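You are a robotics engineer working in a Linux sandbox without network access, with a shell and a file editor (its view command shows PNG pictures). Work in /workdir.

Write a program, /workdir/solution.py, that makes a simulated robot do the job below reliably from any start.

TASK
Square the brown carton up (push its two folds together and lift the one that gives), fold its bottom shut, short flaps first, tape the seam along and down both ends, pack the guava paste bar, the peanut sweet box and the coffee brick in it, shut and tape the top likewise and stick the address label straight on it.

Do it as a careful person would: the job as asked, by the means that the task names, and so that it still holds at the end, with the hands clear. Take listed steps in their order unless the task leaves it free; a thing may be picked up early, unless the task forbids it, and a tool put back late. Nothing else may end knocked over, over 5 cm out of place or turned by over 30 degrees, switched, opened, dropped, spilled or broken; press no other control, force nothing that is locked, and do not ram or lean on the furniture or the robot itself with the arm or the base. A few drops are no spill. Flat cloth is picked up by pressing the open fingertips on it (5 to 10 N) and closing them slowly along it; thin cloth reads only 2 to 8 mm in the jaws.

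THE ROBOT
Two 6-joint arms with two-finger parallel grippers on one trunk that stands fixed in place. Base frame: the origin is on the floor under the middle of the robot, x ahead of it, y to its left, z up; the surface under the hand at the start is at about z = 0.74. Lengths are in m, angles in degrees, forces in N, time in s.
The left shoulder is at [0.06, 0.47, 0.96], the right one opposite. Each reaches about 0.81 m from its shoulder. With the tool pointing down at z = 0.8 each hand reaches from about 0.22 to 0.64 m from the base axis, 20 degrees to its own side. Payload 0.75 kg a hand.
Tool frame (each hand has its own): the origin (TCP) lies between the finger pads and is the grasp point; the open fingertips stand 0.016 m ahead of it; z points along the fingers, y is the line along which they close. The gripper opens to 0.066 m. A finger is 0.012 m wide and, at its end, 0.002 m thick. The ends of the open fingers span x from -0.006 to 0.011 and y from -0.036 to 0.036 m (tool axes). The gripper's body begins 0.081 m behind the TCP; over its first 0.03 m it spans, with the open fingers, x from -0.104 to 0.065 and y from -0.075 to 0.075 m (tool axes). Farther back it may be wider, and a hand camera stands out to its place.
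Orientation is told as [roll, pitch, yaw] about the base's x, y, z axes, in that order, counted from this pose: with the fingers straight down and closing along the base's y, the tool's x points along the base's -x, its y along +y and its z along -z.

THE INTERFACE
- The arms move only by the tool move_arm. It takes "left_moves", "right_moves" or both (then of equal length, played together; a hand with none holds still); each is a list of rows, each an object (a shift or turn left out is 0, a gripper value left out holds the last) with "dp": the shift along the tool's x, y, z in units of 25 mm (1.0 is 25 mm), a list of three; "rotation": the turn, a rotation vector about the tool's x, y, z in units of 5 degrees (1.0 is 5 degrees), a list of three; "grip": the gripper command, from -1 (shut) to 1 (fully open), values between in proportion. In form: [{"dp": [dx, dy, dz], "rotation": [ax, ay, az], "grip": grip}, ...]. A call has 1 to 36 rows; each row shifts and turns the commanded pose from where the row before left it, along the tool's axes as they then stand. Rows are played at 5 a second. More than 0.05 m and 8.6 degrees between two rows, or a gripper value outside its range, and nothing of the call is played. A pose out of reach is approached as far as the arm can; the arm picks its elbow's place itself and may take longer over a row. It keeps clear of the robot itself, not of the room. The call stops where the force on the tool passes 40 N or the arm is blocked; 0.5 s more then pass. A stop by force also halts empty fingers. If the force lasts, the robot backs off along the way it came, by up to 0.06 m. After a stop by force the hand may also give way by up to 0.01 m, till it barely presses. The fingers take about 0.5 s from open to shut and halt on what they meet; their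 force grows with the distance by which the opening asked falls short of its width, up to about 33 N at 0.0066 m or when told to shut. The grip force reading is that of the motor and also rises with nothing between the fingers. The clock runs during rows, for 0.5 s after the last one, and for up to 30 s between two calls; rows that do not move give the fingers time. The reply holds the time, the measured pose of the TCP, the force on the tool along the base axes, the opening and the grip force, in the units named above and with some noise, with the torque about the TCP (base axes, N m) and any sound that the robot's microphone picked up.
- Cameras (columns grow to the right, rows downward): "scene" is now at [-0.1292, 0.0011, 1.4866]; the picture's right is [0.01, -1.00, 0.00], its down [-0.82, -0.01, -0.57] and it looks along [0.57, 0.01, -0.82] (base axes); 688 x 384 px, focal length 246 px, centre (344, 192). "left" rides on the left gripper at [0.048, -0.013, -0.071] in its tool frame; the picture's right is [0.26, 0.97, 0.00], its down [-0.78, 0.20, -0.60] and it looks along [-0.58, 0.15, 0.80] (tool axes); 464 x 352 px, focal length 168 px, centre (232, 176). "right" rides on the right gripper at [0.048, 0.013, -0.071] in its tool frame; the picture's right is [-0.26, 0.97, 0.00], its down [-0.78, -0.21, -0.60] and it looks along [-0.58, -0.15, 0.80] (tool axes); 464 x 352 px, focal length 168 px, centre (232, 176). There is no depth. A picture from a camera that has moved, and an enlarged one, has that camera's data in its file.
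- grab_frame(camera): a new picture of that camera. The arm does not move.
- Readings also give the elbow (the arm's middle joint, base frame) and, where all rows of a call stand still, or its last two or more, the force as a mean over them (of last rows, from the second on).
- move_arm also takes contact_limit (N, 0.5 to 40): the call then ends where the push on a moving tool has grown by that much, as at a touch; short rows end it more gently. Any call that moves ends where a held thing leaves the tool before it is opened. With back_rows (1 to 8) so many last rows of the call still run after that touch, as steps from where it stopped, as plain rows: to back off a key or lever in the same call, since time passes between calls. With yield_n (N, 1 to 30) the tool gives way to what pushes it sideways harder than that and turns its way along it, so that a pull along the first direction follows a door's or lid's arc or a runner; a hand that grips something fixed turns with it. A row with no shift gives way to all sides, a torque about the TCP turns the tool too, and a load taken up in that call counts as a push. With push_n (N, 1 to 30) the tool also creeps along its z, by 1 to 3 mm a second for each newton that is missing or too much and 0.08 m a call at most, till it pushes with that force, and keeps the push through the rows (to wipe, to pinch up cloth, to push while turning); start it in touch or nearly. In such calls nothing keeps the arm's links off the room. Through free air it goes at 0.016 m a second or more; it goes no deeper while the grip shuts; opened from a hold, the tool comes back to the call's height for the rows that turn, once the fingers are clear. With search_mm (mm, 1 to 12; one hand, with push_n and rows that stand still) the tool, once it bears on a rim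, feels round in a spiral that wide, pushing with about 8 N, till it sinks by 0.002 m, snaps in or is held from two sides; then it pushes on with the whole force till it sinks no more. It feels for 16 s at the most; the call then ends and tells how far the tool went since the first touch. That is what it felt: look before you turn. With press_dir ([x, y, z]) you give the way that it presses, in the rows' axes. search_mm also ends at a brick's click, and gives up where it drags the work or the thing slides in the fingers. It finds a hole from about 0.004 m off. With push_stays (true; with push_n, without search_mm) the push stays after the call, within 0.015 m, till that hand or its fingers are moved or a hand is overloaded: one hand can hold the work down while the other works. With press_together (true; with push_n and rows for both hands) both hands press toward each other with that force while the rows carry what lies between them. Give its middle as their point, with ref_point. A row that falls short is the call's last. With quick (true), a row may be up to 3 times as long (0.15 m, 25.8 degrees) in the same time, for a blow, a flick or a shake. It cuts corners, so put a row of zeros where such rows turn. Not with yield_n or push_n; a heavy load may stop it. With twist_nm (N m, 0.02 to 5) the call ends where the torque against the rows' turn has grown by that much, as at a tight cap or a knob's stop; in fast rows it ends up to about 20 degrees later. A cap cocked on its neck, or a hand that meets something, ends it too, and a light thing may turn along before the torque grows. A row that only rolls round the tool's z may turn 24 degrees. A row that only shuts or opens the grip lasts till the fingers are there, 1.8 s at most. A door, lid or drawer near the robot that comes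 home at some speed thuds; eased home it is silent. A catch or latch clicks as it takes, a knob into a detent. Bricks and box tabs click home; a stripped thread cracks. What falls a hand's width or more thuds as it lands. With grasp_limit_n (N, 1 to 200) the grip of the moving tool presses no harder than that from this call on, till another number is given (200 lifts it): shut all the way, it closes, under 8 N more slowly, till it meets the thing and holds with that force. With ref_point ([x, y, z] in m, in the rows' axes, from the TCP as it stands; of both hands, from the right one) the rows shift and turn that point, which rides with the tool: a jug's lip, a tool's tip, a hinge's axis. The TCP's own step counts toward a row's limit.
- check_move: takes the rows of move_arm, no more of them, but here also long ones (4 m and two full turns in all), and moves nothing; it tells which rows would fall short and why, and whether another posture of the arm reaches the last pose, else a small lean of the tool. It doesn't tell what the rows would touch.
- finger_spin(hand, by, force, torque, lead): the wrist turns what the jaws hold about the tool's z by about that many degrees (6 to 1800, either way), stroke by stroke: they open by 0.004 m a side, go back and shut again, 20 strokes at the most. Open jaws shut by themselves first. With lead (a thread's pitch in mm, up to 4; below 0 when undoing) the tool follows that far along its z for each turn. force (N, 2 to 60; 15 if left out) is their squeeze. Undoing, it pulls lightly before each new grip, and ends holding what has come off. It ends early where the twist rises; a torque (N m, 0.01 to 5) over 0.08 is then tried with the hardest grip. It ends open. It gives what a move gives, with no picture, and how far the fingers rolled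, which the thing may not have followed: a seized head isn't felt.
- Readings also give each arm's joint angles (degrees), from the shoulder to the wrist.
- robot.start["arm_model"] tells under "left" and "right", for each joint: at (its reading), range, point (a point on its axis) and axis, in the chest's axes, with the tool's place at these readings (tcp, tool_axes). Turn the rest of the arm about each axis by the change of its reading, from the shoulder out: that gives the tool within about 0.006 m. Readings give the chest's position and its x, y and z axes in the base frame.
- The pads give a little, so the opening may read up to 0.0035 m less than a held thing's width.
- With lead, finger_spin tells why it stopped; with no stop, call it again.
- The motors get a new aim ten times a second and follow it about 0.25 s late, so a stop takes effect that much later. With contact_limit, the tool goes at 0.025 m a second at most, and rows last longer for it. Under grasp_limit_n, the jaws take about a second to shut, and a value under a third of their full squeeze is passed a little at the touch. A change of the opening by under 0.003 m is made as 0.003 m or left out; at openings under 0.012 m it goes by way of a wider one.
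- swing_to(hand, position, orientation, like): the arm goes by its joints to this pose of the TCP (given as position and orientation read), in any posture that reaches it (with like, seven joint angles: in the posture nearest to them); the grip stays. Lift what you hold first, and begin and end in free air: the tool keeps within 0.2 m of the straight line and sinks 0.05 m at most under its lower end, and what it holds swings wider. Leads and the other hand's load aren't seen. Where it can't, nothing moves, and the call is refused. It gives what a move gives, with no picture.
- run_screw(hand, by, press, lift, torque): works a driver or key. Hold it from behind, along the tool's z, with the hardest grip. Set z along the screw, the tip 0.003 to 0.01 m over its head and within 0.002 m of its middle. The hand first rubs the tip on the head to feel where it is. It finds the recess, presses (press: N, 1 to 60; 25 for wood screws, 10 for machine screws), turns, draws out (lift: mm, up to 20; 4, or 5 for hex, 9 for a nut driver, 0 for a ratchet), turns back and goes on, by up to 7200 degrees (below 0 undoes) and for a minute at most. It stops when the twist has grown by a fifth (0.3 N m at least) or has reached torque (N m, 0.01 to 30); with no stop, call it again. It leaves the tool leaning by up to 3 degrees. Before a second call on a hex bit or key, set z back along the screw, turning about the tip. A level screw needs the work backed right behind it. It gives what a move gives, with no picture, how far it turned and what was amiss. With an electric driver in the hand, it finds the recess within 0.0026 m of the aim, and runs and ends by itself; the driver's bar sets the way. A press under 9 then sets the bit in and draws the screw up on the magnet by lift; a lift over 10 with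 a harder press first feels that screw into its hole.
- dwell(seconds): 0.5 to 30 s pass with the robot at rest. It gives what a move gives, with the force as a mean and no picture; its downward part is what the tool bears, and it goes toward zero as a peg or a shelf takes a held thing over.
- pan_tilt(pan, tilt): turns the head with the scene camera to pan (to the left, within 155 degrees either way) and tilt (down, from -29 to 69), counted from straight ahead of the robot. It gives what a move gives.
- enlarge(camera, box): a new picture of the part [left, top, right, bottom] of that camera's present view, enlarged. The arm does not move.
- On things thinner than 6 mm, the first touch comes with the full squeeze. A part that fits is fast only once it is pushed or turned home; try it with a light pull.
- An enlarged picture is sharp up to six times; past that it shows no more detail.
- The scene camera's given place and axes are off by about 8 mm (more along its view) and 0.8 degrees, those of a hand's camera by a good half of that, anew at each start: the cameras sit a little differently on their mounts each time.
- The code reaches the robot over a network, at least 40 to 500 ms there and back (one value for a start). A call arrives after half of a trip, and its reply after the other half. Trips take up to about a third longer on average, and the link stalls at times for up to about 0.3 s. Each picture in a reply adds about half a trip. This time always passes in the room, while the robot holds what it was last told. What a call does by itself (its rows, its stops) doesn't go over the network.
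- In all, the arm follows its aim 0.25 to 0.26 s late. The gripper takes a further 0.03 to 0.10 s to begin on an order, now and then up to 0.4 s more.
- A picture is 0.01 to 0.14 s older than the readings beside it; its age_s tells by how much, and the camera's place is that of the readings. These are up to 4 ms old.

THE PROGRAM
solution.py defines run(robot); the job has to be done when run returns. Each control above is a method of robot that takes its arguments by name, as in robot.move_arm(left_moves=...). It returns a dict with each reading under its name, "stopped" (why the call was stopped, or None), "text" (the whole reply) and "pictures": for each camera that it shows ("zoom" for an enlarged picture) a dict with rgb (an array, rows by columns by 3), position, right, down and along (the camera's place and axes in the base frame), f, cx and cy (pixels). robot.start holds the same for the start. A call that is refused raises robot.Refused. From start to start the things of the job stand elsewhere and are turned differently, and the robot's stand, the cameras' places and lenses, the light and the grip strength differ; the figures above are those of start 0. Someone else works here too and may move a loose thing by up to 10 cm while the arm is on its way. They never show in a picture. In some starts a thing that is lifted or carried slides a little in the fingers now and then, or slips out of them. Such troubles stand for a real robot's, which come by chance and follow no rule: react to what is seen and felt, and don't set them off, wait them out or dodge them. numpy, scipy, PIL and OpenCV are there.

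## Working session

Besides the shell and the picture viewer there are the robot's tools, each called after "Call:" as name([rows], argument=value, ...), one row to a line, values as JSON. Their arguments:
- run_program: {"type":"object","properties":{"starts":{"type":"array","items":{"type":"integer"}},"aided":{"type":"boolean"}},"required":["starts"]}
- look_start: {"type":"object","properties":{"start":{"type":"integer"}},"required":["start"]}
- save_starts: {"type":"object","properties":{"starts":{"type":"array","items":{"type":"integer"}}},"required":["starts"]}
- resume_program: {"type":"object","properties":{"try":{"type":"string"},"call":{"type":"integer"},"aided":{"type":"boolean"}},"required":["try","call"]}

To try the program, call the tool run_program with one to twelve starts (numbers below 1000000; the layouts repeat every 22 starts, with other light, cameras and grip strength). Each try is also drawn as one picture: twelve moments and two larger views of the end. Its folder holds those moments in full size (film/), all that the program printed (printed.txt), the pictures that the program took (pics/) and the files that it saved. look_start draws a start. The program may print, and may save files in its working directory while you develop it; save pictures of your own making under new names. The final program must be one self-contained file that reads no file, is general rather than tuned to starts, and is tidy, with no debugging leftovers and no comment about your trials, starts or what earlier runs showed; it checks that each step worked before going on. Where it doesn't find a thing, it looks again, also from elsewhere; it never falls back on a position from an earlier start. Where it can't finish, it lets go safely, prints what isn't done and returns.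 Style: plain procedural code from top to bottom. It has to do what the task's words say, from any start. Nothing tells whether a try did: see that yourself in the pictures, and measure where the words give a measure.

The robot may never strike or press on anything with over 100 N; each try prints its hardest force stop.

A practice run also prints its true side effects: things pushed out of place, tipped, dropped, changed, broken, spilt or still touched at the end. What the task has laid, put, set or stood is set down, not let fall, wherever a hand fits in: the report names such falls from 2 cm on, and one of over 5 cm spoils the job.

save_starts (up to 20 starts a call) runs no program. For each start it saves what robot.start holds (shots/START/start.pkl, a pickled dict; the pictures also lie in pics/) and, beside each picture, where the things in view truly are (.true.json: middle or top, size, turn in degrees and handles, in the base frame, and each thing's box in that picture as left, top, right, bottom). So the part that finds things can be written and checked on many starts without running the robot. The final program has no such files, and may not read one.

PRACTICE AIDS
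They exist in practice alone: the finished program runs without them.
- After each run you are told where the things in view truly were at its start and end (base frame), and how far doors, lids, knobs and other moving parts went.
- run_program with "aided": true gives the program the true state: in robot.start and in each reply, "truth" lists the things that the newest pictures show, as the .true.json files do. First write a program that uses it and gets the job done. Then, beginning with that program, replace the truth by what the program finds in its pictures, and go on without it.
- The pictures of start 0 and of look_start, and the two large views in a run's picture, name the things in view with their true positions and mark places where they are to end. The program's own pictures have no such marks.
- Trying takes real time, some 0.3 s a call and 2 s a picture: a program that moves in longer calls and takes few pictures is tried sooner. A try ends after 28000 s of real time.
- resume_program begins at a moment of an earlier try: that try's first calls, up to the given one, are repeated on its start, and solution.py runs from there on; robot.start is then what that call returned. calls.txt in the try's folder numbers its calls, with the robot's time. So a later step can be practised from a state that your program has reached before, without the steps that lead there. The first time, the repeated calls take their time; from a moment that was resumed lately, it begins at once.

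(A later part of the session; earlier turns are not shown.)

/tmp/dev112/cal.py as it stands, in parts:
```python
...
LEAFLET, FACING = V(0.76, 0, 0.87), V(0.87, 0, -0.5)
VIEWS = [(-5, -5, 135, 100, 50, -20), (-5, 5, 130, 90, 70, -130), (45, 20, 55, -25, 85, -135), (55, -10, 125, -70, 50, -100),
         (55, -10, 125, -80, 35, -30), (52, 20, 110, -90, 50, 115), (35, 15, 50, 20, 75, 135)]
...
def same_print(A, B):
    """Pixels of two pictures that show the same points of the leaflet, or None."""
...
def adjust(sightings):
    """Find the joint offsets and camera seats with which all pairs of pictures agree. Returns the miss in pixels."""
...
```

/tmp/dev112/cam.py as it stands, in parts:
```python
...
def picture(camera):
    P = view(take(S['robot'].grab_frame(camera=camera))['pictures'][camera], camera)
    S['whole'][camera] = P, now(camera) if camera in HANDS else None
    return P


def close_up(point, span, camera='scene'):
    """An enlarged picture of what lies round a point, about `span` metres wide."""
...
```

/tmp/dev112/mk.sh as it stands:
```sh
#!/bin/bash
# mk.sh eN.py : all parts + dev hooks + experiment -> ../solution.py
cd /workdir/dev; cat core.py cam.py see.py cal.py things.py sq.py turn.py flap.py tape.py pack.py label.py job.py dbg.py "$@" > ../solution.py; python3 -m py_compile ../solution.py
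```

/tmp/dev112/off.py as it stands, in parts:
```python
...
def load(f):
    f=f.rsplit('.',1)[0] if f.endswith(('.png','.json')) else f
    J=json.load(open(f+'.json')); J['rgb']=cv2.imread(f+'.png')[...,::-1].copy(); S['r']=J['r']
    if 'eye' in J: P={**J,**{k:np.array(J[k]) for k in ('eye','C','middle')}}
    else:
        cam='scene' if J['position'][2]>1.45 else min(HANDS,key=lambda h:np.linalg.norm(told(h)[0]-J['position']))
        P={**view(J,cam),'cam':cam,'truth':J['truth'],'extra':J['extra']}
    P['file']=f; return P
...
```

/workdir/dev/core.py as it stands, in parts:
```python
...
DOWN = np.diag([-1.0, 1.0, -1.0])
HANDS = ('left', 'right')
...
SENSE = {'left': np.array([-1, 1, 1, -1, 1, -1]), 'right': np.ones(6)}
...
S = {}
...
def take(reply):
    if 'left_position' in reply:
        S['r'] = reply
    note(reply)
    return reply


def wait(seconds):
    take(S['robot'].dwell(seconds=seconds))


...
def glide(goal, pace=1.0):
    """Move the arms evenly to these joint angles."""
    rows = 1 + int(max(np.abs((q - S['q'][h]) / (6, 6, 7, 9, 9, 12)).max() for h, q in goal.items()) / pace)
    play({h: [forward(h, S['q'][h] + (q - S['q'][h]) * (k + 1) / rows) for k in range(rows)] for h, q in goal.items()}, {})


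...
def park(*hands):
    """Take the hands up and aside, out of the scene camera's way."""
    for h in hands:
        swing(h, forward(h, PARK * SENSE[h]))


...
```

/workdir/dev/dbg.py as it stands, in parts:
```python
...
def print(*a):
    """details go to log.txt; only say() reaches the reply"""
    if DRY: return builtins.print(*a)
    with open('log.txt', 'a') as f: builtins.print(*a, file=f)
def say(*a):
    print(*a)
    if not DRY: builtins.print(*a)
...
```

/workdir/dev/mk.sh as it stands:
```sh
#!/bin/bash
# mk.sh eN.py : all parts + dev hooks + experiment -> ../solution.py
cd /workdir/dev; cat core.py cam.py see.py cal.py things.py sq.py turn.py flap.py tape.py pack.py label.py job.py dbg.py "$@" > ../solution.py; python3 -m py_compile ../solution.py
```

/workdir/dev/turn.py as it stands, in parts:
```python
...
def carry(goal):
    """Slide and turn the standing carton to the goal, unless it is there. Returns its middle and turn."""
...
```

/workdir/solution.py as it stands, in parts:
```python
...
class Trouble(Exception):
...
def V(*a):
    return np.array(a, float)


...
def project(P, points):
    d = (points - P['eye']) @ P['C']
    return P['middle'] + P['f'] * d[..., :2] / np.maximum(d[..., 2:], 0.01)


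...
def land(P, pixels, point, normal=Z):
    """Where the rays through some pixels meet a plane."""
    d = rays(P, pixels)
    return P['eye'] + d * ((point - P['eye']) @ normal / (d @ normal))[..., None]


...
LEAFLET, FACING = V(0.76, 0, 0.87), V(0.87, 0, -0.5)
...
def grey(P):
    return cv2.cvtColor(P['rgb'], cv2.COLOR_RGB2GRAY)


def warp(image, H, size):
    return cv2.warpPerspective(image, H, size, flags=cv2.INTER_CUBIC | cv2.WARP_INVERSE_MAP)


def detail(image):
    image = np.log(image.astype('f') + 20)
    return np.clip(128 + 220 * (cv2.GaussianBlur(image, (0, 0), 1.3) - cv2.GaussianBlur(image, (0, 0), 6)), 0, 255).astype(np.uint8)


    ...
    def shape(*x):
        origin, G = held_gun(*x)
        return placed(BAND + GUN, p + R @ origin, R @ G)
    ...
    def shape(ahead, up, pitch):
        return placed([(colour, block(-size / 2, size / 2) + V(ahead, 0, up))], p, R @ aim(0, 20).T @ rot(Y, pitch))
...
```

```bash
cd /workdir/dev; cat cal.py things.py
```

```text
# ---------------------------------------------------------------- calibration on the leaflet

LEAFLET, FACING = V(0.76, 0, 0.87), V(0.87, 0, -0.5)
VIEWS = [(-5, -5, 135, 100, 50, -20), (-5, 5, 130, 90, 70, -130), (45, 20, 55, -25, 85, -135), (55, -10, 125, -70, 50, -100),
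         (55, -10, 125, -80, 35, -30), (52, 20, 110, -90, 50, 115), (35, 15, 50, 20, 75, 135)]


def grey(P):
    return cv2.cvtColor(P['rgb'], cv2.COLOR_RGB2GRAY)


def warp(image, H, size):
    return cv2.warpPerspective(image, H, size, flags=cv2.INTER_CUBIC | cv2.WARP_INVERSE_MAP)


def detail(image):
    image = np.log(image.astype('f') + 20)
    return np.clip(128 + 220 * (cv2.GaussianBlur(image, (0, 0), 1.3) - cv2.GaussianBlur(image, (0, 0), 6)), 0, 255).astype(np.uint8)


def same_print(A, B):
    """Pixels of two pictures that show the same points of the leaflet, or None."""
    a, b, size = grey(A), grey(B), A['rgb'].shape[1::-1]
    square = V((0, 0), (1, 0), (0, 1), (1, 1)) * 200 + 100
    H = cv2.findHomography(square + 150, project(B, land(A, square, LEAFLET, FACING)))[0]
    sift = cv2.SIFT_create()
    ka, da = sift.detectAndCompute(cv2.GaussianBlur(a, (0, 0), 1), None)
    kb, db = sift.detectAndCompute(warp(b, H, (size[0] + 300, size[1] + 300)), None)
    if min(len(ka), len(kb)) < 20:
        return None
    good = [m for m, other in cv2.BFMatcher().knnMatch(da, db, k=2) if m.distance < 0.8 * other.distance]
    pa, pb = V(*[ka[m.queryIdx].pt for m in good]), V(*[kb[m.trainIdx].pt for m in good])
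    corners = cv2.goodFeaturesToTrack(detail(a), 250, 0.05, 10, blockSize=9)
    clear = cv2.erode((cv2.medianBlur(b, 11) > 35).astype(np.uint8), np.ones((5, 5)), borderValue=0)
    for tolerance in (3, 1, 1):
        G, fits = cv2.findHomography(pa, pb, cv2.RANSAC, tolerance) if len(pa) > 20 else (None, None)
        if G is None or fits.sum() < 20:
            return None
        found = pa[fits[:, 0] > 0], cv2.perspectiveTransform(pb[fits[:, 0] > 0][None], H)[0]
        H = H @ G
        free = cv2.erode(warp(clear, H, size), np.ones((25, 25)))[tuple(corners[:, 0, ::-1].astype(int).T)] > 0
        moved, tracked, error = cv2.calcOpticalFlowPyrLK(detail(a), detail(warp(b, H, size)), corners, None, maxLevel=1)
        keep = free & (tracked[:, 0] > 0) & (error[:, 0] < 22)
        pa, pb = corners[keep, 0], moved[keep, 0]
    return found


def adjust(sightings):
    """Find the joint offsets and camera seats with which all pairs of pictures agree. Returns the miss in pixels."""
    spread = np.r_[[0.008, 0.008, 0.015, 0.8, 0.8, 0.8], [0.2, 30, 30], [2, 0.5, 0.5, 4, 3, 3, 0.004, 0.004, 0.006, 0.5, 0.5, 0.5] * 2]
    def unpack(x):
        scene, sheet, *arms = np.split(x * spread, (6, 9, 15, 21, 27))
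        return sheet, dict(zip(HANDS, arms[::2])), dict(zip(HANDS, arms[1::2]), scene=scene)
    def misses(x):
        sheet, *errors = unpack(x)
        plane = LEAFLET + sheet[0] * X, turned(V(0, *sheet[1:])) @ FACING
        return np.concatenate([(project(posed(B, *errors), land(posed(A, *errors), a, *plane)) - b).ravel() * 4 / np.sqrt(len(a))
                               for A, B, a, b in sightings])
    x = np.zeros(len(spread))
    for loss in ('linear', 'soft_l1'):
        x = least_squares(lambda x: np.r_[misses(x), x], x, loss=loss, max_nfev=30).x
    _, S['offset'], S['mount'] = unpack(x)
    return np.median(np.abs(misses(x)))


def calibrate():
    """Learn where the hands and cameras truly are, by looking at the leaflet from many postures."""
    take(S['robot'].pan_tilt(pan=0, tilt=45))
    park(*HANDS)
    for camera in S['mount']:
        picture(camera)
    reference, sightings = close_up(LEAFLET, 0.76), []
    for q in VIEWS:
        glide({h: q * SENSE[h] for h in HANDS})
        wait(0.5)
        for P in [close_up(LEAFLET, 0.7, h) for h in HANDS]:
            pair = same_print(reference, P)
            if pair:
                sightings.append((reference, P, *pair))
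    glide({h: PARK * SENSE[h] for h in HANDS})
    require(len(sightings) >= 6 and adjust(sightings) < 0.5, 'the cameras do not agree about the leaflet'); calibrated(sightings)
    park(*HANDS)


# ---------------------------------------------------------------- the things' shapes

GOODS = {'guava paste bar': ('red', V(0.11, 0.055, 0.038), 3.0), 'peanut sweet box': ('orange', V(0.125, 0.056, 0.038), 1.6),
         'coffee brick': ('green', V(0.13, 0.057, 0.042), 2.0)}
GUN = [('orange', drum(0.0355, 0.011, 0.052, -0.024, 0.024)), ('red', drum(0.0355, 0.011, 0.036, 0.026)),
       ('red', block((-0.153, -0.0268, -0.014), (-0.025, -0.0078, 0.014)))]
BAND = [('amber', np.r_[drum(0.1415, -0.0505, 0.0125, -0.024, 0.024), drum(0.087, 0.015, 0, -0.024, 0.024)])]
LABEL = [('white', block((-0.057, -0.038, 0), (0.057, 0.038, 0)))]
INVERTED, UPRIGHT, GUN_LEVEL, FEEDER = 0.187, 0.1025, 0.769, 0.815


def flat_on(parts, z):
    """A shape for fit(): the parts, lying level at the height z."""
    return lambda x, y, yaw: placed(parts, V(x, y, z), rot(Z, yaw))


def ware(name):
    colour, size, _ = GOODS[name]
    return flat_on([(colour, block(-size / 2, size / 2))], TABLE + size[2] / 2)


def tube(x, y, yaw, angle=2):
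    """The carton lying on its front wall, whose middle is at x, y, with the side walls raised by the angle."""
    up = 0.17 * rot(X, -max(angle, 2)) @ -Y
    ring = [V(0, e, z) + k * up for e in (-0.1225, 0.1225) for k in (0, 1) for z in (0.001, 0.007)]
    return placed([('brown', V(*[p + u * X for p in ring for u in (-0.135, 0.135)]))], V(x, y, TABLE), rot(Z, yaw))


def carton(rim, short, near, far):
    """The standing carton, with its short flaps and its near and far long flap bent in by these angles."""
    parts = []
    for s, long in ((-1, near), (1, far)):
        parts.append(block((-0.082, -0.002, 0), (0.082, 0.002, 0.085)) @ rot(X, s * short).T + V(0, s * 0.1215, rim - 0.003))
        parts.append(block((-0.002, -0.118, 0), (0.002, 0.118, 0.085)) @ rot(Y, -s * long).T + V(s * 0.0865, 0, rim))
    parts.append(block((-0.0885, -0.1235, 0), (0.0885, 0.1235, rim)))
    return flat_on([('brown', points) for points in parts], TABLE)


def confirm(shape, guess, span, camera='scene', trust=0.0):
    """The figures of a thing that should be near the guess, from an enlarged picture; None if it isn't there."""
    colour, points = shape(*guess)[-1]
    P = close_up(points.mean(0), span, camera)
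    x = fit([P], shape, guess, V(0.008, 0.008, 4, 8)[:len(guess)], trust)
    visible, coloured, spilt = shares([P], shape(*x)); seen(P, shape, guess, x, camera, visible, coloured, spilt, trust)
    least = {'brown': 0.86 if trust else 0.92, 'not blue': 0.9}.get(colour, 0.77)
    return x if visible > 0.4 and coloured > least and (spilt < 0.4 or colour != 'brown') else None


def find(what, shape, turns, side, span):
    """Look for a thing on the table: with the head, and with the hands from several places if the head fails or has misled them."""
    spots = [(x, s * y) for x, y in ((0.36, 0.35), (0.46, 0.45), (0.34, 0.2), (0.3, 0.55)) for s in ([side] if side else (1, -1))]
    region = (0.26, 0 if side > 0 else -0.65), (0.85, 0 if side < 0 else 0.65)
    for spot in spots + [None] if S.pop('misled', False) else [None, None] + spots:
        camera = 'scene'
        if spot:
            camera = HANDS[spot[1] < 0]
            swing(camera, (V(*spot, 1.08), DOWN))
            wait(0.5)
        P = picture(camera)
        if side and 'carton' in S:  # shaded card would pass for orange
            maps(P)['orange'][cv2.dilate(paint(P, standing(*S['carton']))['brown'], np.ones((13, 13))) > 0] = 0
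        for guess in search(P, shape, [np.atleast_1d(turn) for turn in turns], region):
            x = confirm(shape, guess, span, camera)
            x = x if x is None else confirm(shape, x, span, camera)
            if x is not None and within(x, region):
                return x
        withdraw()
    raise Trouble('the %s is nowhere to be seen' % what)


def find_ware(name):
    return find(name, ware(name), range(0, 180, 15), 1, 0.4)


def find_gun():
    return find('tape gun', flat_on(GUN, GUN_LEVEL), range(-180, 180, 10), -1, 0.7)


def standing(x, y, yaw, shut=0):
    """The standing carton, as far as it has been folded, or with its long flaps as far in as `shut`."""
    return carton(S['rim'], S['short'], max(S['near'], shut), max(S['far'], shut))(x, y, yaw)


def carton_place():
    return V(*S['carton'][:2], TABLE), S['carton'][2]


def find_carton():
    """The middle and turn of the standing carton."""
    x = confirm(standing, S['carton'], 0.8)
    if x is None:
        x = find('carton', standing, [(S['carton'][2] + turn, shut) for turn in range(-45, 46, 15) for shut in (0, 52, 90)], 0, 0.8)
        if x[3] > 35:
            S['near'] = S['far'] = max(S['far'], min(x[3], 90))
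    S['carton'] = x[:3]
    return carton_place()


def stays(shape, x, span, camera='scene', trust=40):
    """Make sure, with the hands close to a thing, that it has not been moved. Returns where it is seen."""
    again = confirm(shape, x, span, camera, trust)
    if again is None and camera in HANDS:
        again = confirm(lambda *y: [('not blue', points) for _, points in shape(*y)], x, span, camera, trust)
    if again is None or np.linalg.norm((again - x)[:2]) > 0.015 or abs(again[2] - x[2]) > 6:
        S['misled'] = camera in HANDS
        raise Trouble('something was moved while the hand was on its way')
    return again


def carton_stays():
    stays(standing, S['carton'], 0.8, trust=400)
```

View /workdir/runs/161_start5005/film.png

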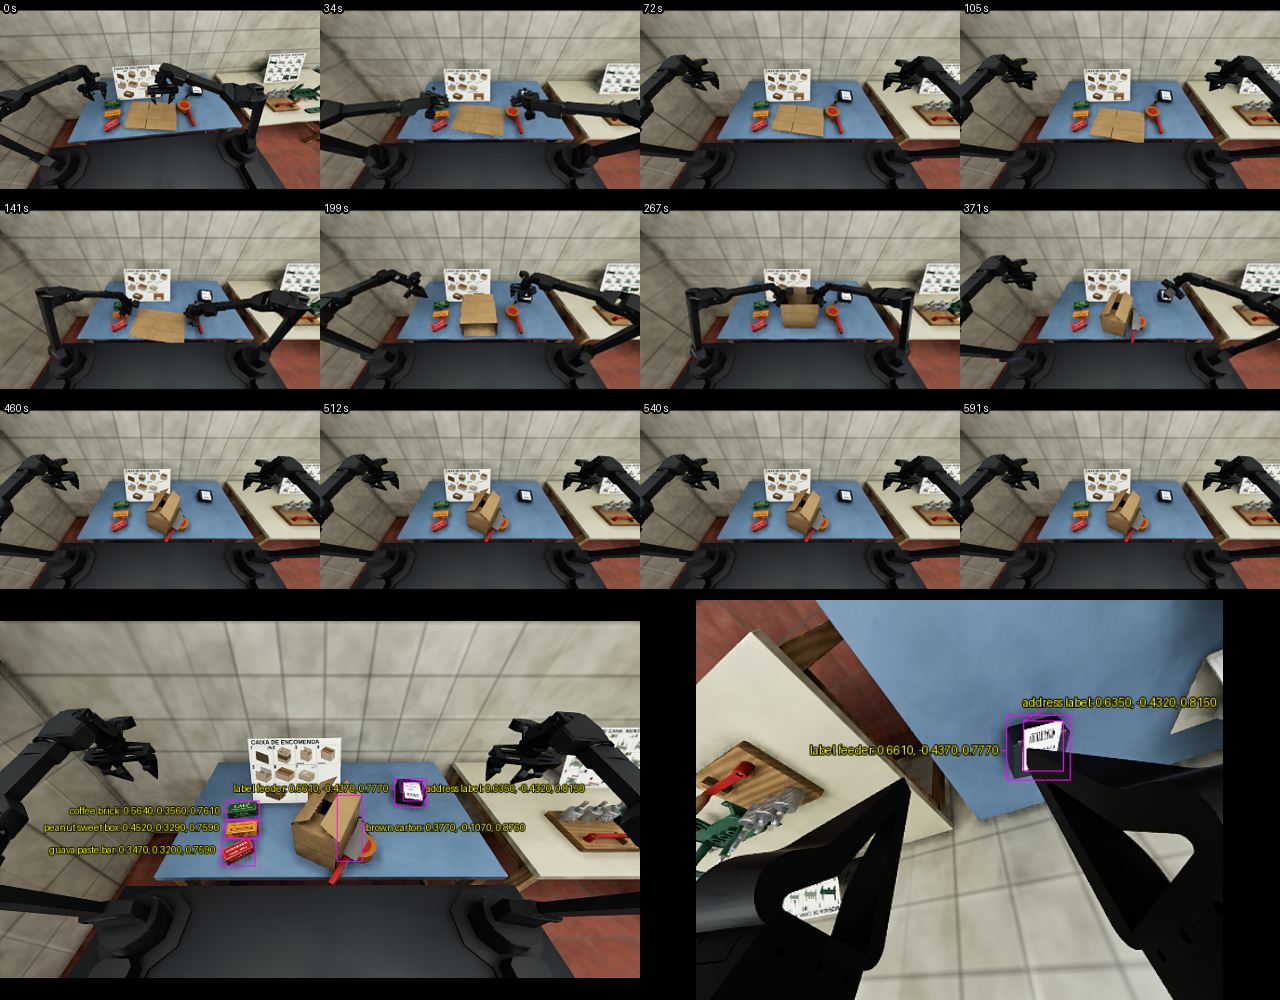

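```bash
cd /workdir/dev; sed -n 198,275p ../runs/161_start5005/calls.txt | awk '{printf "%s:%s:%s ",$1,$2,substr($4,1,4)}'; echo; ls ../runs/161_start5005/pics | grep png | awk -F_ '$1>215 && $1<330' | tr '\n' ' '; cat mont.py; cat turn.py | head -90
```

```text
198:347.4:move 199:349.5:swin 200:349.9:enla 201:350.5:grab 202:351.0:enla 203:351.6:enla 204:354.6:swin 205:356.3:move 206:356.7:enla 207:358.5:move 208:359.8:move 209:362.9:move 210:364.9:move 211:367.0:move 212:367.4:enla 213:371.0:move 214:372.2:move 215:374.8:swin 216:375.2:enla 217:378.6:swin 218:381.0:swin 219:382.3:move 220:382.6:enla 221:384.9:move 222:388.6:move 223:389.8:move 224:391.1:move 225:392.3:move 226:393.6:move 227:395.1:move 228:398.3:swin 229:399.5:move 230:401.0:move 231:403.4:swin 232:403.8:enla 233:407.2:swin 234:409.6:swin 235:410.9:move 236:411.3:enla 237:413.6:move 238:416.0:move 239:417.3:move 240:418.5:move 241:419.8:move 242:421.2:move 243:424.5:swin 244:425.8:move 245:427.2:move 246:429.6:swin 247:430.1:enla 248:433.5:swin 249:436.0:swin 250:437.2:move 251:437.6:enla 252:440.0:move 253:442.5:move 254:443.8:move 255:445.0:move 256:446.3:move 257:447.6:move 258:449.2:move 259:452.4:swin 260:453.6:move 261:455.1:move 262:457.5:swin 263:457.9:enla 264:458.4:grab 265:459.0:enla 266:459.6:grab 267:460.1:enla 268:462.1:swin 269:463.4:dwel 270:463.8:grab 271:464.3:enla 272:466.2:swin 273:467.8:swin 274:469.1:dwel 275:469.5:grab 
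232_zoom.png 233_scene.png 234_zoom.png 235_zoom.png 238_zoom.png 244_zoom.png 249_zoom.png 253_zoom.png 266_zoom.png 270_zoom.png 282_zoom.png 287_zoom.png 299_zoom.png 300_scene.png 301_zoom.png 302_scene.png 303_zoom.png 306_right.png 307_zoom.png 311_right.png 315_right.png 316_zoom.png 317_zoom.png 321_right.png 322_zoom.png 323_zoom.png 326_zoom.png 327_scene.png 328_zoom.png 329_scene.png import sys
from PIL import Image, ImageDraw
def mont(files, out, cols=2, w=None):
    ims=[Image.open(f).convert('RGB') for f in files]
    if w: ims=[im.resize((w,int(im.height*w/im.width)),Image.LANCZOS) for im in ims]
    W=max(i.width for i in ims); H=max(i.height for i in ims)
    M=Image.new('RGB',(W*min(cols,len(ims)),H*((len(ims)+cols-1)//cols)))
    for k,(im,f) in enumerate(zip(ims,files)):
        ImageDraw.Draw(im).text((3,3),f.split('/')[-1],fill=(255,255,0))
        M.paste(im,((k%cols)*W,(k//cols)*H))
    M.save(out)
if __name__=='__main__':
    mont(sys.argv[4:], sys.argv[1], int(sys.argv[2]), int(sys.argv[3]) or None)


# ---------------------------------------------------------------- standing the carton up, moving it and turning it over

SQUARE_ON, TAPING, LABELLING = V(0.42, 0.0, 0), V(0.41, -0.04, 63), V(0.44, -0.04, 68)


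def tip_up(x):
    """Take the lying carton between level hands and stand it on its top flaps."""
    def hands(t, gap, reach=0.1235):
        pitch, yaw = 90 * t, x[2] * (1 - t)
        a, v = np.radians(pitch), along(yaw + 90)
        middle = c + t * (MIDDLE - c) + (0.136 * np.sin(a) + 0.0885 * np.cos(a) + gap) * Z
        point, up = middle + rot(v, pitch) @ (0.04 * Z) + 0.0022 * (x[3] - 90) * v, -rot(v, pitch - 45) @ Z
        return {h: tip(point + SIDE[h] * reach * v, frame(-SIDE[h] * v, np.cross(-SIDE[h] * v, up))) for h in HANDS}
    def clamped(*way, **options):
        move(**{h: [hands(*w)[h] for w in way] for h in HANDS}, push_n=10, press_together=True,
             push={h: -10 * SIDE[h] * along(x[2] * (1 - way[-1][0]) + 90) for h in HANDS}, **options); sh('clamp',*HANDS,a=True)
        require(0.26 < np.linalg.norm(now('left')[0] - now('right')[0]) < 0.295, 'the carton is not between the hands')
    c = V(*x[:2], TABLE)
    for h in HANDS:
        swing(h, hands(0, 0.17, 0.22)[h], V(0, 0, 0, SIDE[h] * 80, 0, 0))
    move(**hands(0, 0.03, 0.165), grips=both(0.8))
    stays(tube, x, 0.8, trust=400)
    move(**hands(0, 0, 0.145), speed=0.05, hold=1)
    learn(*HANDS)
    move(**hands(0, 0, 0.128), speed=0.04, hold=1)
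    clamped((0, 0), speed=0.005, hold=8)
    clamped((0, 0.025), speed=0.04)
    clamped(*[(k / 6, 0.025) for k in range(1, 7)], speed=0.06, turn=25); snap('stand')
    clamped((1, -0.002), speed=0.03, hold=2)
    for h in HANDS:
        settle(h, -10 * SIDE[h] * Y)
    move(**{h: back(now(h), 0.015) for h in HANDS}, push=both(0 * Z), speed=0.02)
    move(**hands(1, 0.1, 0.26))
    S.update(carton=SQUARE_ON, rim=INVERTED, short=0, near=0, far=0)


def stand():
    if 'carton' not in S:
        tip_up(square())
    find_carton()


def cage(x, diagonal, out):
    """Both hands' open jaws round opposite corners of the carton; on diagonal 1 the left hand has the farther one."""
    poses = {}
    for h in HANDS:
        n, e = diagonal * SIDE[h] * along(x[2]), SIDE[h] * along(x[2] + 90)
        tilt, ease = (56, 0.2) if diagonal == SIDE[h] else (46, 0.3)
        azimuth = heading(-n - e) + 18 * diagonal - ease * x[2]
        corner, across = V(*x[:2], TABLE + 0.082) + (0.0885 + out) * n + (0.1235 + out) * e, along(azimuth + 90)
        poses[h] = poke(corner - 0.033 * (abs(across @ n) * n + abs(across @ e) * e), azimuth, tilt)
    return poses


def drawn_back(poses, d):
    return {h: back(pose, d) for h, pose in poses.items()}


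def stands_at(goal):
    m, yaw = find_carton()
    return np.linalg.norm((goal - m)[:2]) < 0.018 and abs(goal[2] - yaw) < 6


def carry(goal):
    """Slide and turn the standing carton to the goal, unless it is there. Returns its middle and turn."""
    def spare(diagonal):
        return min(margin(h, pose) for d in (0, 0.1) for h, pose in drawn_back(cage(start, diagonal, 0.01), d).items())
    for _ in range(5):
        if stands_at(goal):
            return carton_place()
        start = S['carton']
        diagonal = 1 if spare(1) > min(spare(-1), -3) else -1
        end = goal + np.clip(goal[2] - start[2], -5, 0) * Z if diagonal > 0 else V(0.405, 0, 6)
        for h, pose in drawn_back(cage(start, diagonal, 0.01), 0.1).items():
            swing(h, pose)
        move(**drawn_back(cage(start, diagonal, 0.01), 0.06), grips=both(1))
        carton_stays()
        move(**cage(start, diagonal, 0.01), speed=0.05)
        learn(*HANDS)
        move(**{h: [cage(x, diagonal, 0.004)[h] for x in np.linspace(start, end, 7)] for h in HANDS}, speed=0.06, hold=1)
        S['carton'] = end
        arrive(*HANDS); sh('carried',*HANDS,a=True)
        move(**drawn_back(cage(end, diagonal, 0.01), 0.04))
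        withdraw()
    raise Trouble('the carton does not go where it should')


def flip():
```

```bash
cd /workdir/dev; d=../runs/161_start5005/pics; python3 mont.py /tmp/v.png 3 480 $d/235_zoom.png $d/238_zoom.png $d/244_zoom.png $d/249_zoom.png $d/253_zoom.png $d/270_zoom.png $d/299_zoom.png $d/301_zoom.png $d/306_right.png $d/311_right.png $d/315_right.png $d/321_right.png
```

```text
(no output)
```

View /tmp/v.png

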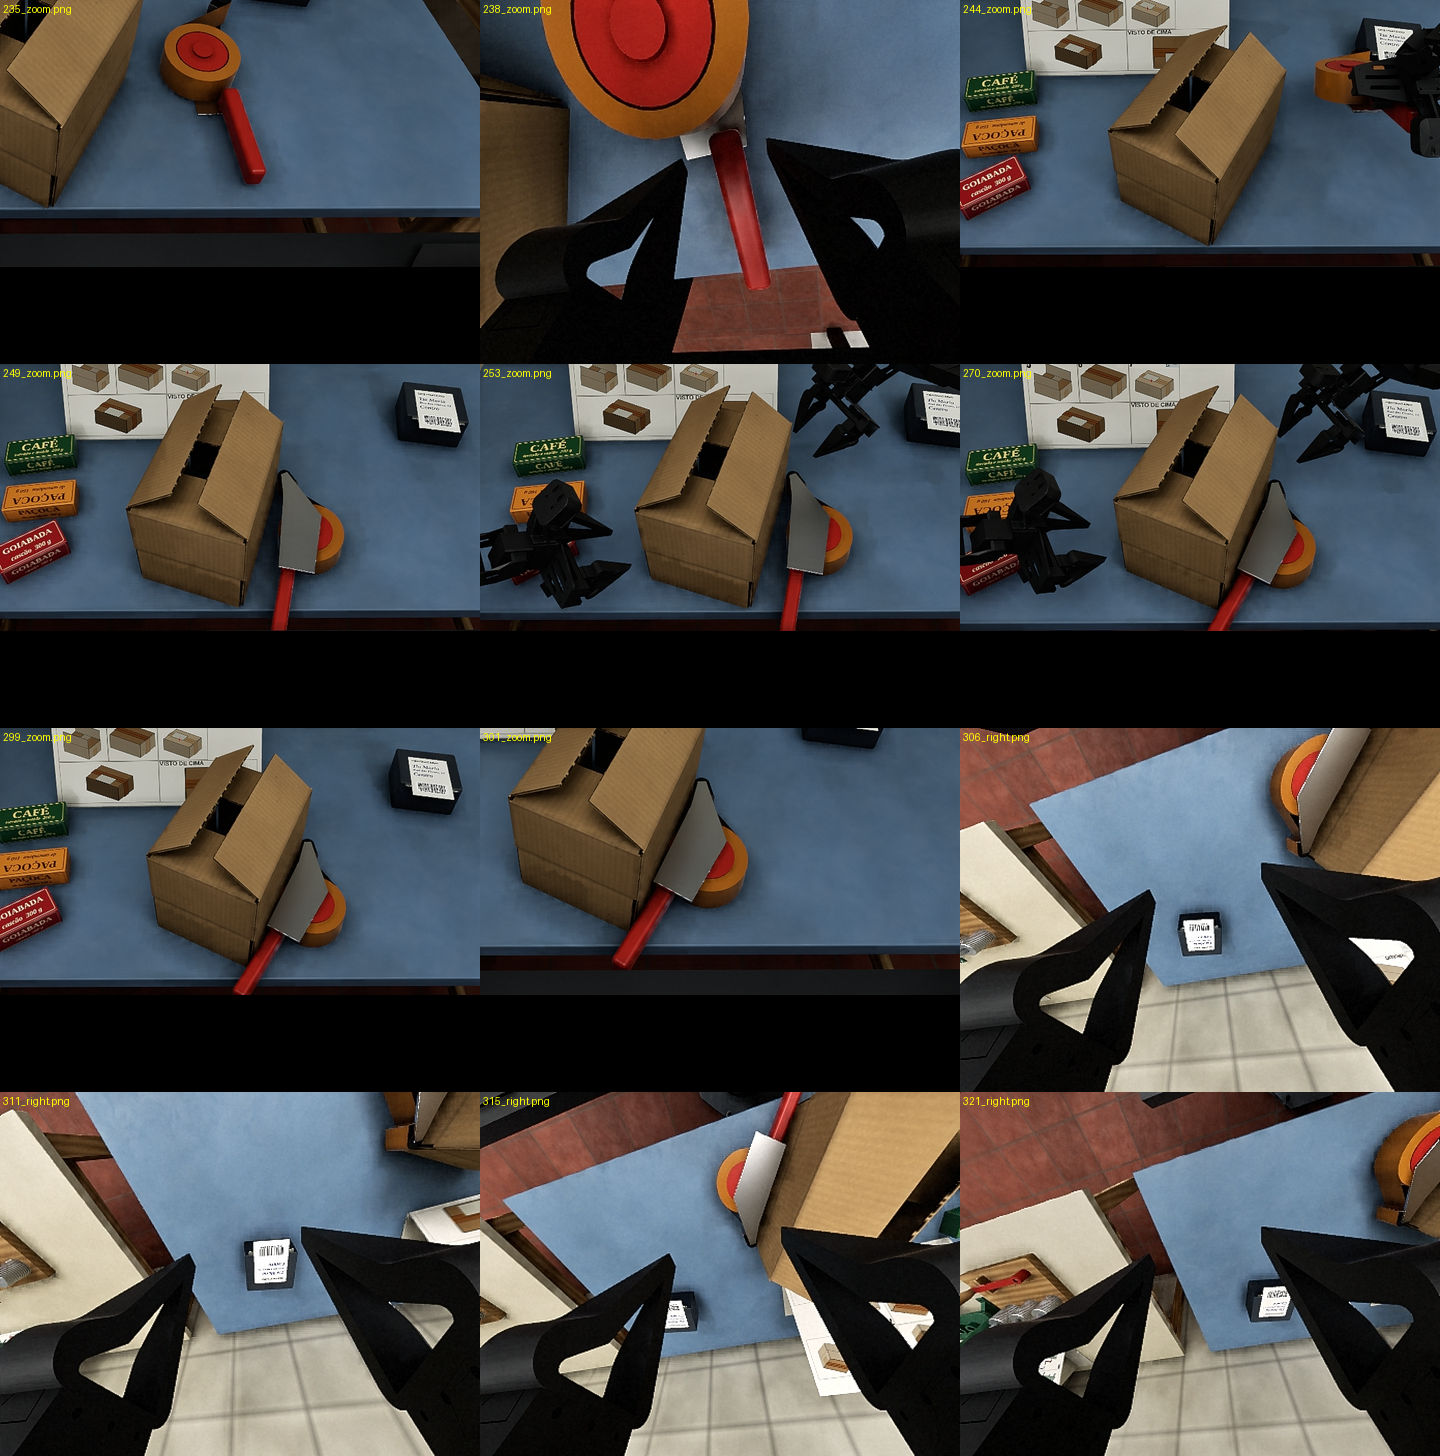

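```bash
cd /workdir/dev
cat > x12.py <<'P'
import pickle
def main(robot):
    if S['r']['clock']>100:
        say(robot.start['text'][:700]); return
    take(S['robot'].pan_tilt(pan=0, tilt=45))
    park(*HANDS)
    for camera in S['mount']:
        picture(camera)
    reference, sightings, shots = close_up(LEAFLET, 0.76), [], []
    for q in VIEWS:
        glide({h: q * SENSE[h] for h in HANDS})
        wait(0.5)
        for P in [close_up(LEAFLET, 0.7, h) for h in HANDS]:
            pair = same_print(reference, P); shots.append(P)
            if pair: sightings.append((reference, P, *pair))
    pickle.dump((reference,shots),open('cal.pkl','wb'))
    say(len(sightings),[len(s[2]) for s in sightings], adjust(sightings) if sightings else None)
P
./mk.sh x12.py; d=../runs/161_start5011/pics; ls $d | grep png | head -24 | tr '\n' ' '; python3 mont.py /tmp/v.png 4 360 $(ls $d/*zoom.png | head -15)
```

```text
000_left.png 000_right.png 000_scene.png 005_left.png 006_right.png 007_scene.png 008_zoom.png 012_zoom.png 013_zoom.png 017_zoom.png 018_zoom.png 022_zoom.png 023_zoom.png 027_zoom.png 028_zoom.png 032_zoom.png 033_zoom.png 037_zoom.png 038_zoom.png 042_zoom.png 043_zoom.png 049_left.png 050_right.png 051_scene.png 
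```

Call:
resume_program(try="161_start5005", call=213)

```text
start 5005: the program ran to its end; ended at 372 s after 0 calls; force stops 0; side effects: none; picture: runs/162_start5005/film.png
truly, at the start (base frame, m): brown carton middle [0.438, 0.094, 0.742], turned -99.0 degrees; guava paste bar middle [0.347, 0.32, 0.759], turned -57.0 degrees; brown carton inside top [0.394, 0.102, 0.828], turned -99.0 degrees; peanut sweet box middle [0.452, 0.329, 0.759], turned 97.0 degrees; coffee brick middle [0.564, 0.356, 0.761], turned -80.0 degrees; address label middle [0.635, -0.432, 0.815], turned -101.0 degrees; brown carton back bottom flap middle [0.318, -0.058, 0.752], turned to 0.0 degrees (shut 90.0, open 0.0); brown carton left bottom flap middle [0.355, 0.144, 0.749], turned to 0.0 degrees (shut 90.0, open 0.0); brown carton left wall middle [0.444, 0.129, 0.749], turned to 2.0 degrees (shut 90.0, open 0.0); brown carton back wall middle [0.411, -0.073, 0.752], turned to 178.0 degrees (shut 90.0, open 0.0); brown carton front bottom flap middle [0.346, 0.11, 0.742], turned to 0.0 degrees (shut 90.0, open 0.0); brown carton left top flap middle [0.533, 0.114, 0.749], turned to 0.0 degrees (shut 90.0, open 0.0); brown carton back top flap middle [0.503, -0.089, 0.752], turned to 0.0 degrees (shut 90.0, open 0.0); brown carton front top flap middle [0.531, 0.079, 0.742], turned to 0.0 degrees (shut 90.0, open 0.0); red tape gun middle [0.427, -0.281, 0.769], turned 2.0 degrees; leaflet middle [0.723, 0.114, 0.873], turned -89.0 degrees
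truly, at the end (base frame, m): brown carton middle [0.373, -0.06, 0.876], turned -16.0 degrees; guava paste bar middle [0.347, 0.32, 0.759], turned -57.0 degrees; brown carton inside top [0.396, 0.023, 0.921], turned -16.0 degrees; peanut sweet box middle [0.452, 0.329, 0.759], turned 97.0 degrees; coffee brick middle [0.564, 0.356, 0.761], turned -80.0 degrees; address label middle [0.635, -0.432, 0.815], turned -101.0 degrees; brown carton front bottom flap middle [0.382, -0.027, 0.954], turned to 52.0 degrees (shut 90.0, open 0.0); red tape gun middle [0.364, -0.106, 0.767], turned -21.0 degrees; brown carton right bottom flap middle [0.475, 0.003, 0.924], turned to 88.5 degrees (shut 90.0, open 0.0); brown carton front top flap middle [0.373, -0.06, 0.783], turned to 1.0 degrees (shut 90.0, open 0.0); brown carton right wall middle [0.516, -0.01, 0.876], turned to 88.5 degrees (shut 90.0, open 0.0); brown carton left bottom flap middle [0.322, 0.043, 0.924], turned to 88.5 degrees (shut 90.0, open 0.0); label feeder middle [0.661, -0.437, 0.777], turned -101.0 degrees; brown carton right top flap middle [0.516, -0.01, 0.787], turned to -0.0 degrees (shut 90.0, open 0.0); brown carton back bottom flap middle [0.415, 0.073, 0.954], turned to 52.2 degrees (shut 90.0, open 0.0); brown carton left wall middle [0.281, 0.056, 0.876], turned to 88.5 degrees (shut 90.0, open 0.0)
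truly, parts that move: brown carton back bottom flap turns from 90 (shut) to 0 (open) degrees: 0 at the start, 0 to 90.3 on the way, 52.2 at the end; brown carton left bottom flap turns from 90 (shut) to 0 (open) degrees: 0 at the start, 0 to 143.9 on the way, 88.5 at the end; brown carton left wall turns from 90 (shut) to 0 (open) degrees: 2 at the start, 2 to 135 on the way, 88.5 at the end; brown carton back wall turns from 90 (shut) to 0 (open) degrees: 178 at the start, 45 to 178 on the way, 91.5 at the end; brown carton front bottom flap turns from 90 (shut) to 0 (open) degrees: 0 at the start, 0 to 90.3 on the way, 52 at the end; brown carton left top flap turns from 90 (shut) to 0 (open) degrees: 0 at the start, -0.1 to 0 on the way, -0 at the end; brown carton back top flap turns from 90 (shut) to 0 (open) degrees: 0 at the start, -1.2 to 1.4 on the way, 0.4 at the end; brown carton front top flap turns from 90 (shut) to 0 (open) degrees: 0 at the start, 0 to 3 on the way, 1 at the end
clock: 371.5
left_position: [0.3898, 0.5293, 1.0972]
left_orientation: [3.3, -16.1, 6.8]
left_force: [1.9, 0.0, 3.0]
left_moment: [-0.08, 0.19, 0.01]
left_gripper_width: 0.0
left_grip_force: 23.9
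left_joint angles: [-8.6, -14.9, 0.0, 100.4, -2.8, 78.4, -1.2]
left_elbow: [0.0411, 0.467, 1.2649]
right_position: [0.415, -0.2969, 0.9987]
right_orientation: [-18.0, 2.1, 140.4]
right_force: [1.4, -0.1, 1.3]
right_moment: [-0.05, 0.2, 0.01]
right_gripper_width: 0.0
right_grip_force: 22.0
right_joint angles: [22.7, -2.7, 0.0, 107.0, 7.5, 58.9, -121.0]
right_elbow: [0.1019, -0.452, 1.2619]
right joints allow a turn about the tool's z of: [290.0, -50.0]
chest position: [0.0, -0.0002, 0.9599]
chest axe
```

View /tmp/v.png

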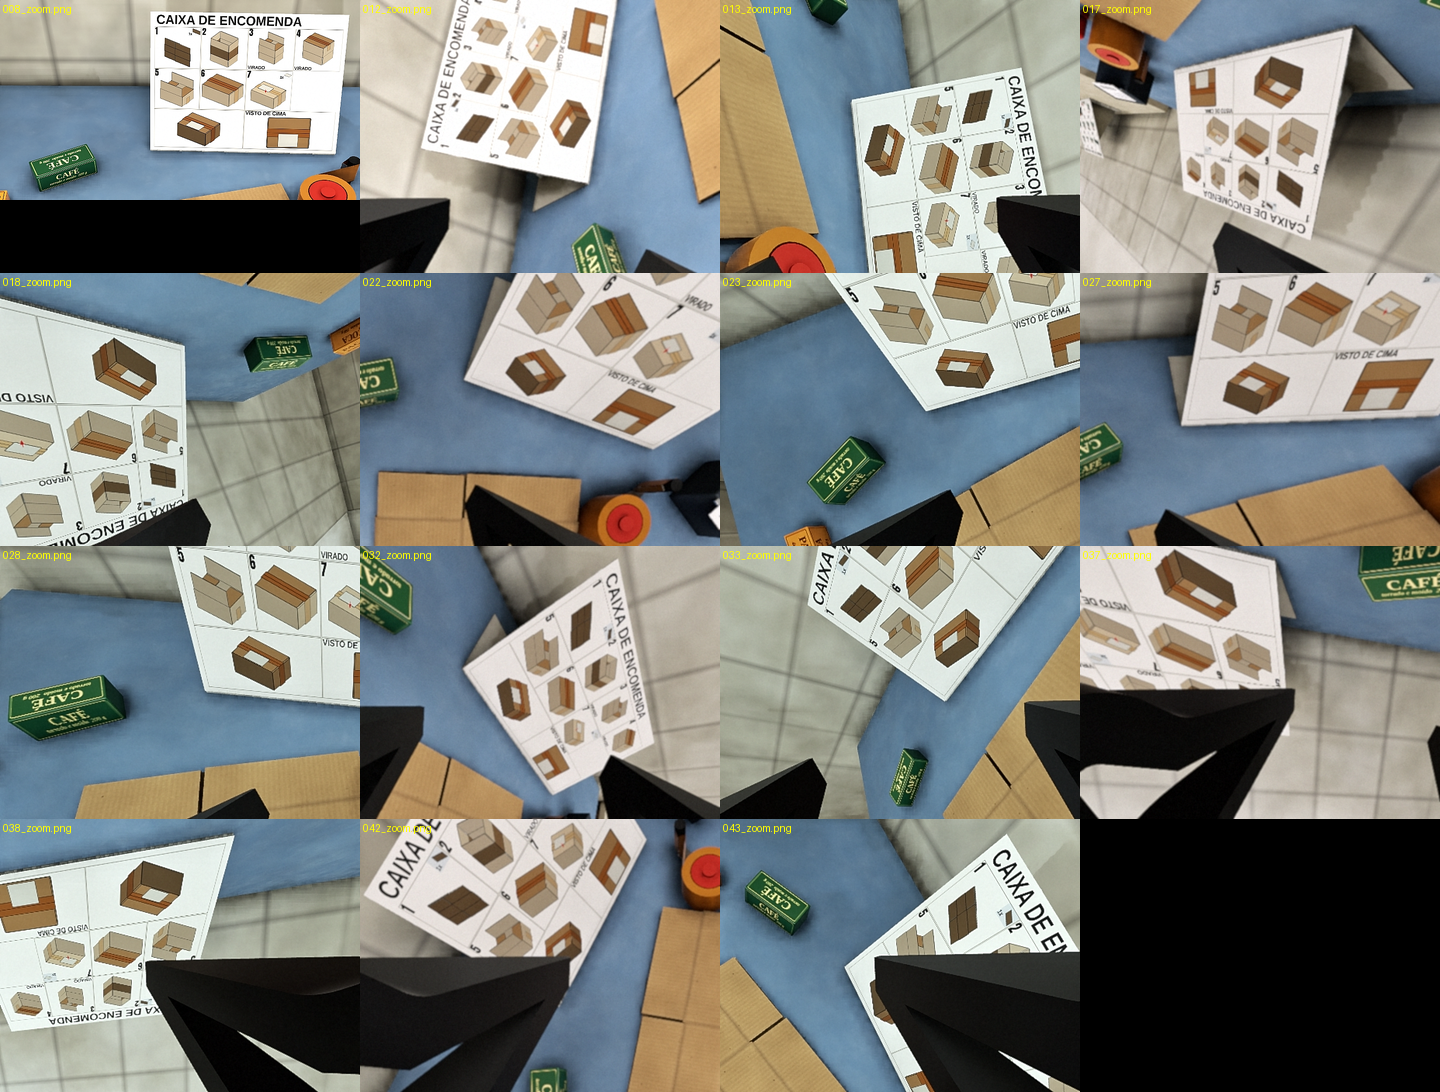

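Call:
run_program(starts=[5011])

```text
start 5011: the program ran to its end; ended at 63 s after 35 calls; force stops 0; side effects: none; picture: runs/163_start5011/film.png
truly, at the start (base frame, m): guava paste bar middle [0.387, 0.344, 0.759], turned -101.0 degrees; brown carton inside top [0.399, 0.023, 0.828], turned -77.0 degrees; peanut sweet box middle [0.527, 0.366, 0.759], turned -174.0 degrees; coffee brick middle [0.678, 0.248, 0.761], turned 118.0 degrees; address label middle [0.654, -0.488, 0.815], turned -122.0 degrees; brown carton front bottom flap middle [0.351, 0.012, 0.742], turned to 0.0 degrees (shut 90.0, open 0.0); brown carton left bottom flap middle [0.347, 0.047, 0.749], turned to 0.0 degrees (shut 90.0, open 0.0); brown carton back bottom flap middle [0.39, -0.153, 0.752], turned to 0.0 degrees (shut 90.0, open 0.0); brown carton left wall middle [0.434, 0.068, 0.749], turned to 2.0 degrees (shut 90.0, open 0.0); brown carton back wall middle [0.481, -0.132, 0.752], turned to 178.0 degrees (shut 90.0, open 0.0); brown carton front top flap middle [0.534, 0.055, 0.742], turned to 0.0 degrees (shut 90.0, open 0.0); brown carton left top flap middle [0.522, 0.088, 0.749], turned to 0.0 degrees (shut 90.0, open 0.0); brown carton back top flap middle [0.572, -0.111, 0.752], turned to 0.0 degrees (shut 90.0, open 0.0); red tape gun middle [0.535, -0.296, 0.769], turned -8.0 degrees
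truly, at the end (base frame, m): guava paste bar middle [0.387, 0.344, 0.759], turned -101.0 degrees; brown carton inside top [0.399, 0.023, 0.828], turned -77.0 degrees; peanut sweet box middle [0.527, 0.366, 0.759], turned -174.0 degrees; coffee brick middle [0.678, 0.248, 0.761], turned 118.0 degrees; address label middle [0.654, -0.488, 0.815], turned -122.0 degrees
truly, parts that move: brown carton front bottom flap turns from 90 (shut) to 0 (open) degrees: 0 at the start, 0 to 0 on the way, 0 at the end; brown carton left bottom flap turns from 90 (shut) to 0 (open) degrees: 0 at the start, 0 to 0 on the way, 0 at the end; brown carton back bottom flap turns from 90 (shut) to 0 (open) degrees: 0 at the start, 0 to 0 on the way, 0 at the end; brown carton left wall turns from 90 (shut) to 0 (open) degrees: 2 at the start, 2 to 2 on the way, 2 at the end; brown carton back wall turns from 90 (shut) to 0 (open) degrees: 178 at the start, 178 to 178 on the way, 178 at the end; brown carton front top flap turns from 90 (shut) to 0 (open) degrees: 0 at the start, 0 to 0 on the way, 0 at the end; brown carton left top flap turns from 90 (shut) to 0 (open) degrees: 0 at the start, 0 to 0 on the way, 0 at the end; brown carton back top flap turns from 90 (shut) to 0 (open) degrees: 0 at the start, 0 to 0 on the way, 0 at the end
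4 [30, 20, 22, 20] 0.18856164673402565
```

```bash
cd /workdir/dev; cp old/f161/solution.py ../solution.py; ls ../runs | wc -l; for r in ../runs/1[2-4]*; do grep -h "^sightings" $r/log.txt 2>/dev/null | awk '{print $2}'; done | sort -n | uniq -c; du -sh ../runs; df -h /workdir | tail -1; nproc
```

```text
311
     21 CAL
      2 10
      1 11
      4 12
      6 13
     32 14
11G	../runs
/dev/vda        252G   13G   69G  16% /
2
```

```bash
cd /workdir/dev; cat > k91.py <<'P'
import sys,pickle; sys.path.insert(0,'/workdir/dev/old/f161')
from solution import *
A,shots=pickle.load(open('../runs/163_start5011/cal.pkl','rb'))
for n,B in enumerate(shots):
    a, b, size = grey(A), grey(B), A['rgb'].shape[1::-1]
    square = V((0, 0), (1, 0), (0, 1), (1, 1)) * 200 + 100
    H = cv2.findHomography(square + 150, project(B, land(A, square, LEAFLET, FACING)))[0]
    sift = cv2.SIFT_create()
    ka, da = sift.detectAndCompute(cv2.GaussianBlur(a, (0, 0), 1), None)
    kb, db = sift.detectAndCompute(warp(b, H, (size[0] + 300, size[1] + 300)), None)
    good = [m for m, other in cv2.BFMatcher().knnMatch(da, db, k=2) if m.distance < 0.8 * other.distance]
    pa, pb = V(*[ka[m.queryIdx].pt for m in good]), V(*[kb[m.trainIdx].pt for m in good])
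    corners = cv2.goodFeaturesToTrack(detail(a), 250, 0.05, 10, blockSize=9)
    clear = cv2.erode((cv2.medianBlur(b, 11) > 35).astype(np.uint8), np.ones((5, 5)), borderValue=0)
    out=[n,len(ka),len(kb),len(good),len(corners)]
    for tolerance in (3, 1, 1):
        G, fits = cv2.findHomography(pa, pb, cv2.RANSAC, tolerance) if len(pa) > 20 else (None, None)
        if G is None or fits.sum() < 20: out+=['fail',len(pa),None if G is None else fits.sum()]; break
        H = H @ G
        free = cv2.erode(warp(clear, H, size), np.ones((25, 25)))[tuple(corners[:, 0, ::-1].astype(int).T)] > 0
        moved, tracked, error = cv2.calcOpticalFlowPyrLK(detail(a), detail(warp(b, H, size)), corners, None, maxLevel=1)
        keep = free & (tracked[:, 0] > 0) & (error[:, 0] < 22)
        out+=['| fits',int(fits.sum()),'free',int(free.sum()),'err',np.percentile(error[free,0],(25,50,75)).round(),'keep',int(keep.sum())]
        pa, pb = corners[keep, 0], moved[keep, 0]
        if n==0 and tolerance==3: cv2.imwrite('/tmp/v.png',np.vstack([np.hstack([a,warp(b,H,size)]),np.hstack([detail(a),detail(warp(b,H,size))])]))
    print(*out)
P
python3 k91.py
```

```text
0 841 775 234 116 | fits 164 free 86 err [13. 33. 51.] keep 34 fail 34 13
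1 841 762 184 116 | fits 116 free 75 err [10. 21. 27.] keep 40 | fits 26 free 75 err [10. 21. 27.] keep 41 | fits 30 free 75 err [10. 21. 27.] keep 40
2 841 501 203 116 | fits 151 free 100 err [15. 33. 57.] keep 39 fail 39 13
3 841 562 157 116 | fits 82 free 59 err [ 9. 14. 29.] keep 34 | fits 22 free 62 err [ 8. 15. 29.] keep 34 | fits 20 free 61 err [ 9. 14. 30.] keep 34
4 841 402 154 116 | fits 82 free 41 err [11. 22. 35.] keep 21 fail 21 9
5 841 587 94 116 | fits 29 free 31 err [ 9. 17. 32.] keep 16 fail 16 None
6 841 411 187 116 | fits 93 free 30 err [11. 17. 26.] keep 20 fail 20 None
7 841 395 93 116 | fits 29 free 26 err [10. 14. 31.] keep 16 fail 16 None
8 841 641 257 116 | fits 168 free 100 err [14. 35. 51.] keep 37 fail 37 14
9 841 782 126 116 | fits 41 free 36 err [ 9. 14. 23.] keep 26 fail 26 19
10 841 384 150 116 | fits 61 free 26 err [11. 18. 36.] keep 15 fail 15 None
11 841 764 177 116 | fits 109 free 73 err [ 9. 28. 36.] keep 33 | fits 23 free 73 err [ 9. 28. 36.] keep 33 | fits 22 free 73 err [ 9. 28. 37.] keep 33
12 841 506 179 116 | fits 115 free 57 err [12. 23. 37.] keep 26 fail 26 11
13 841 667 120 116 | fits 46 free 45 err [15. 20. 33.] keep 25 | fits 21 free 43 err [15. 20. 38.] keep 25 | fits 20 free 44 err [15. 20. 39.] keep 24
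```

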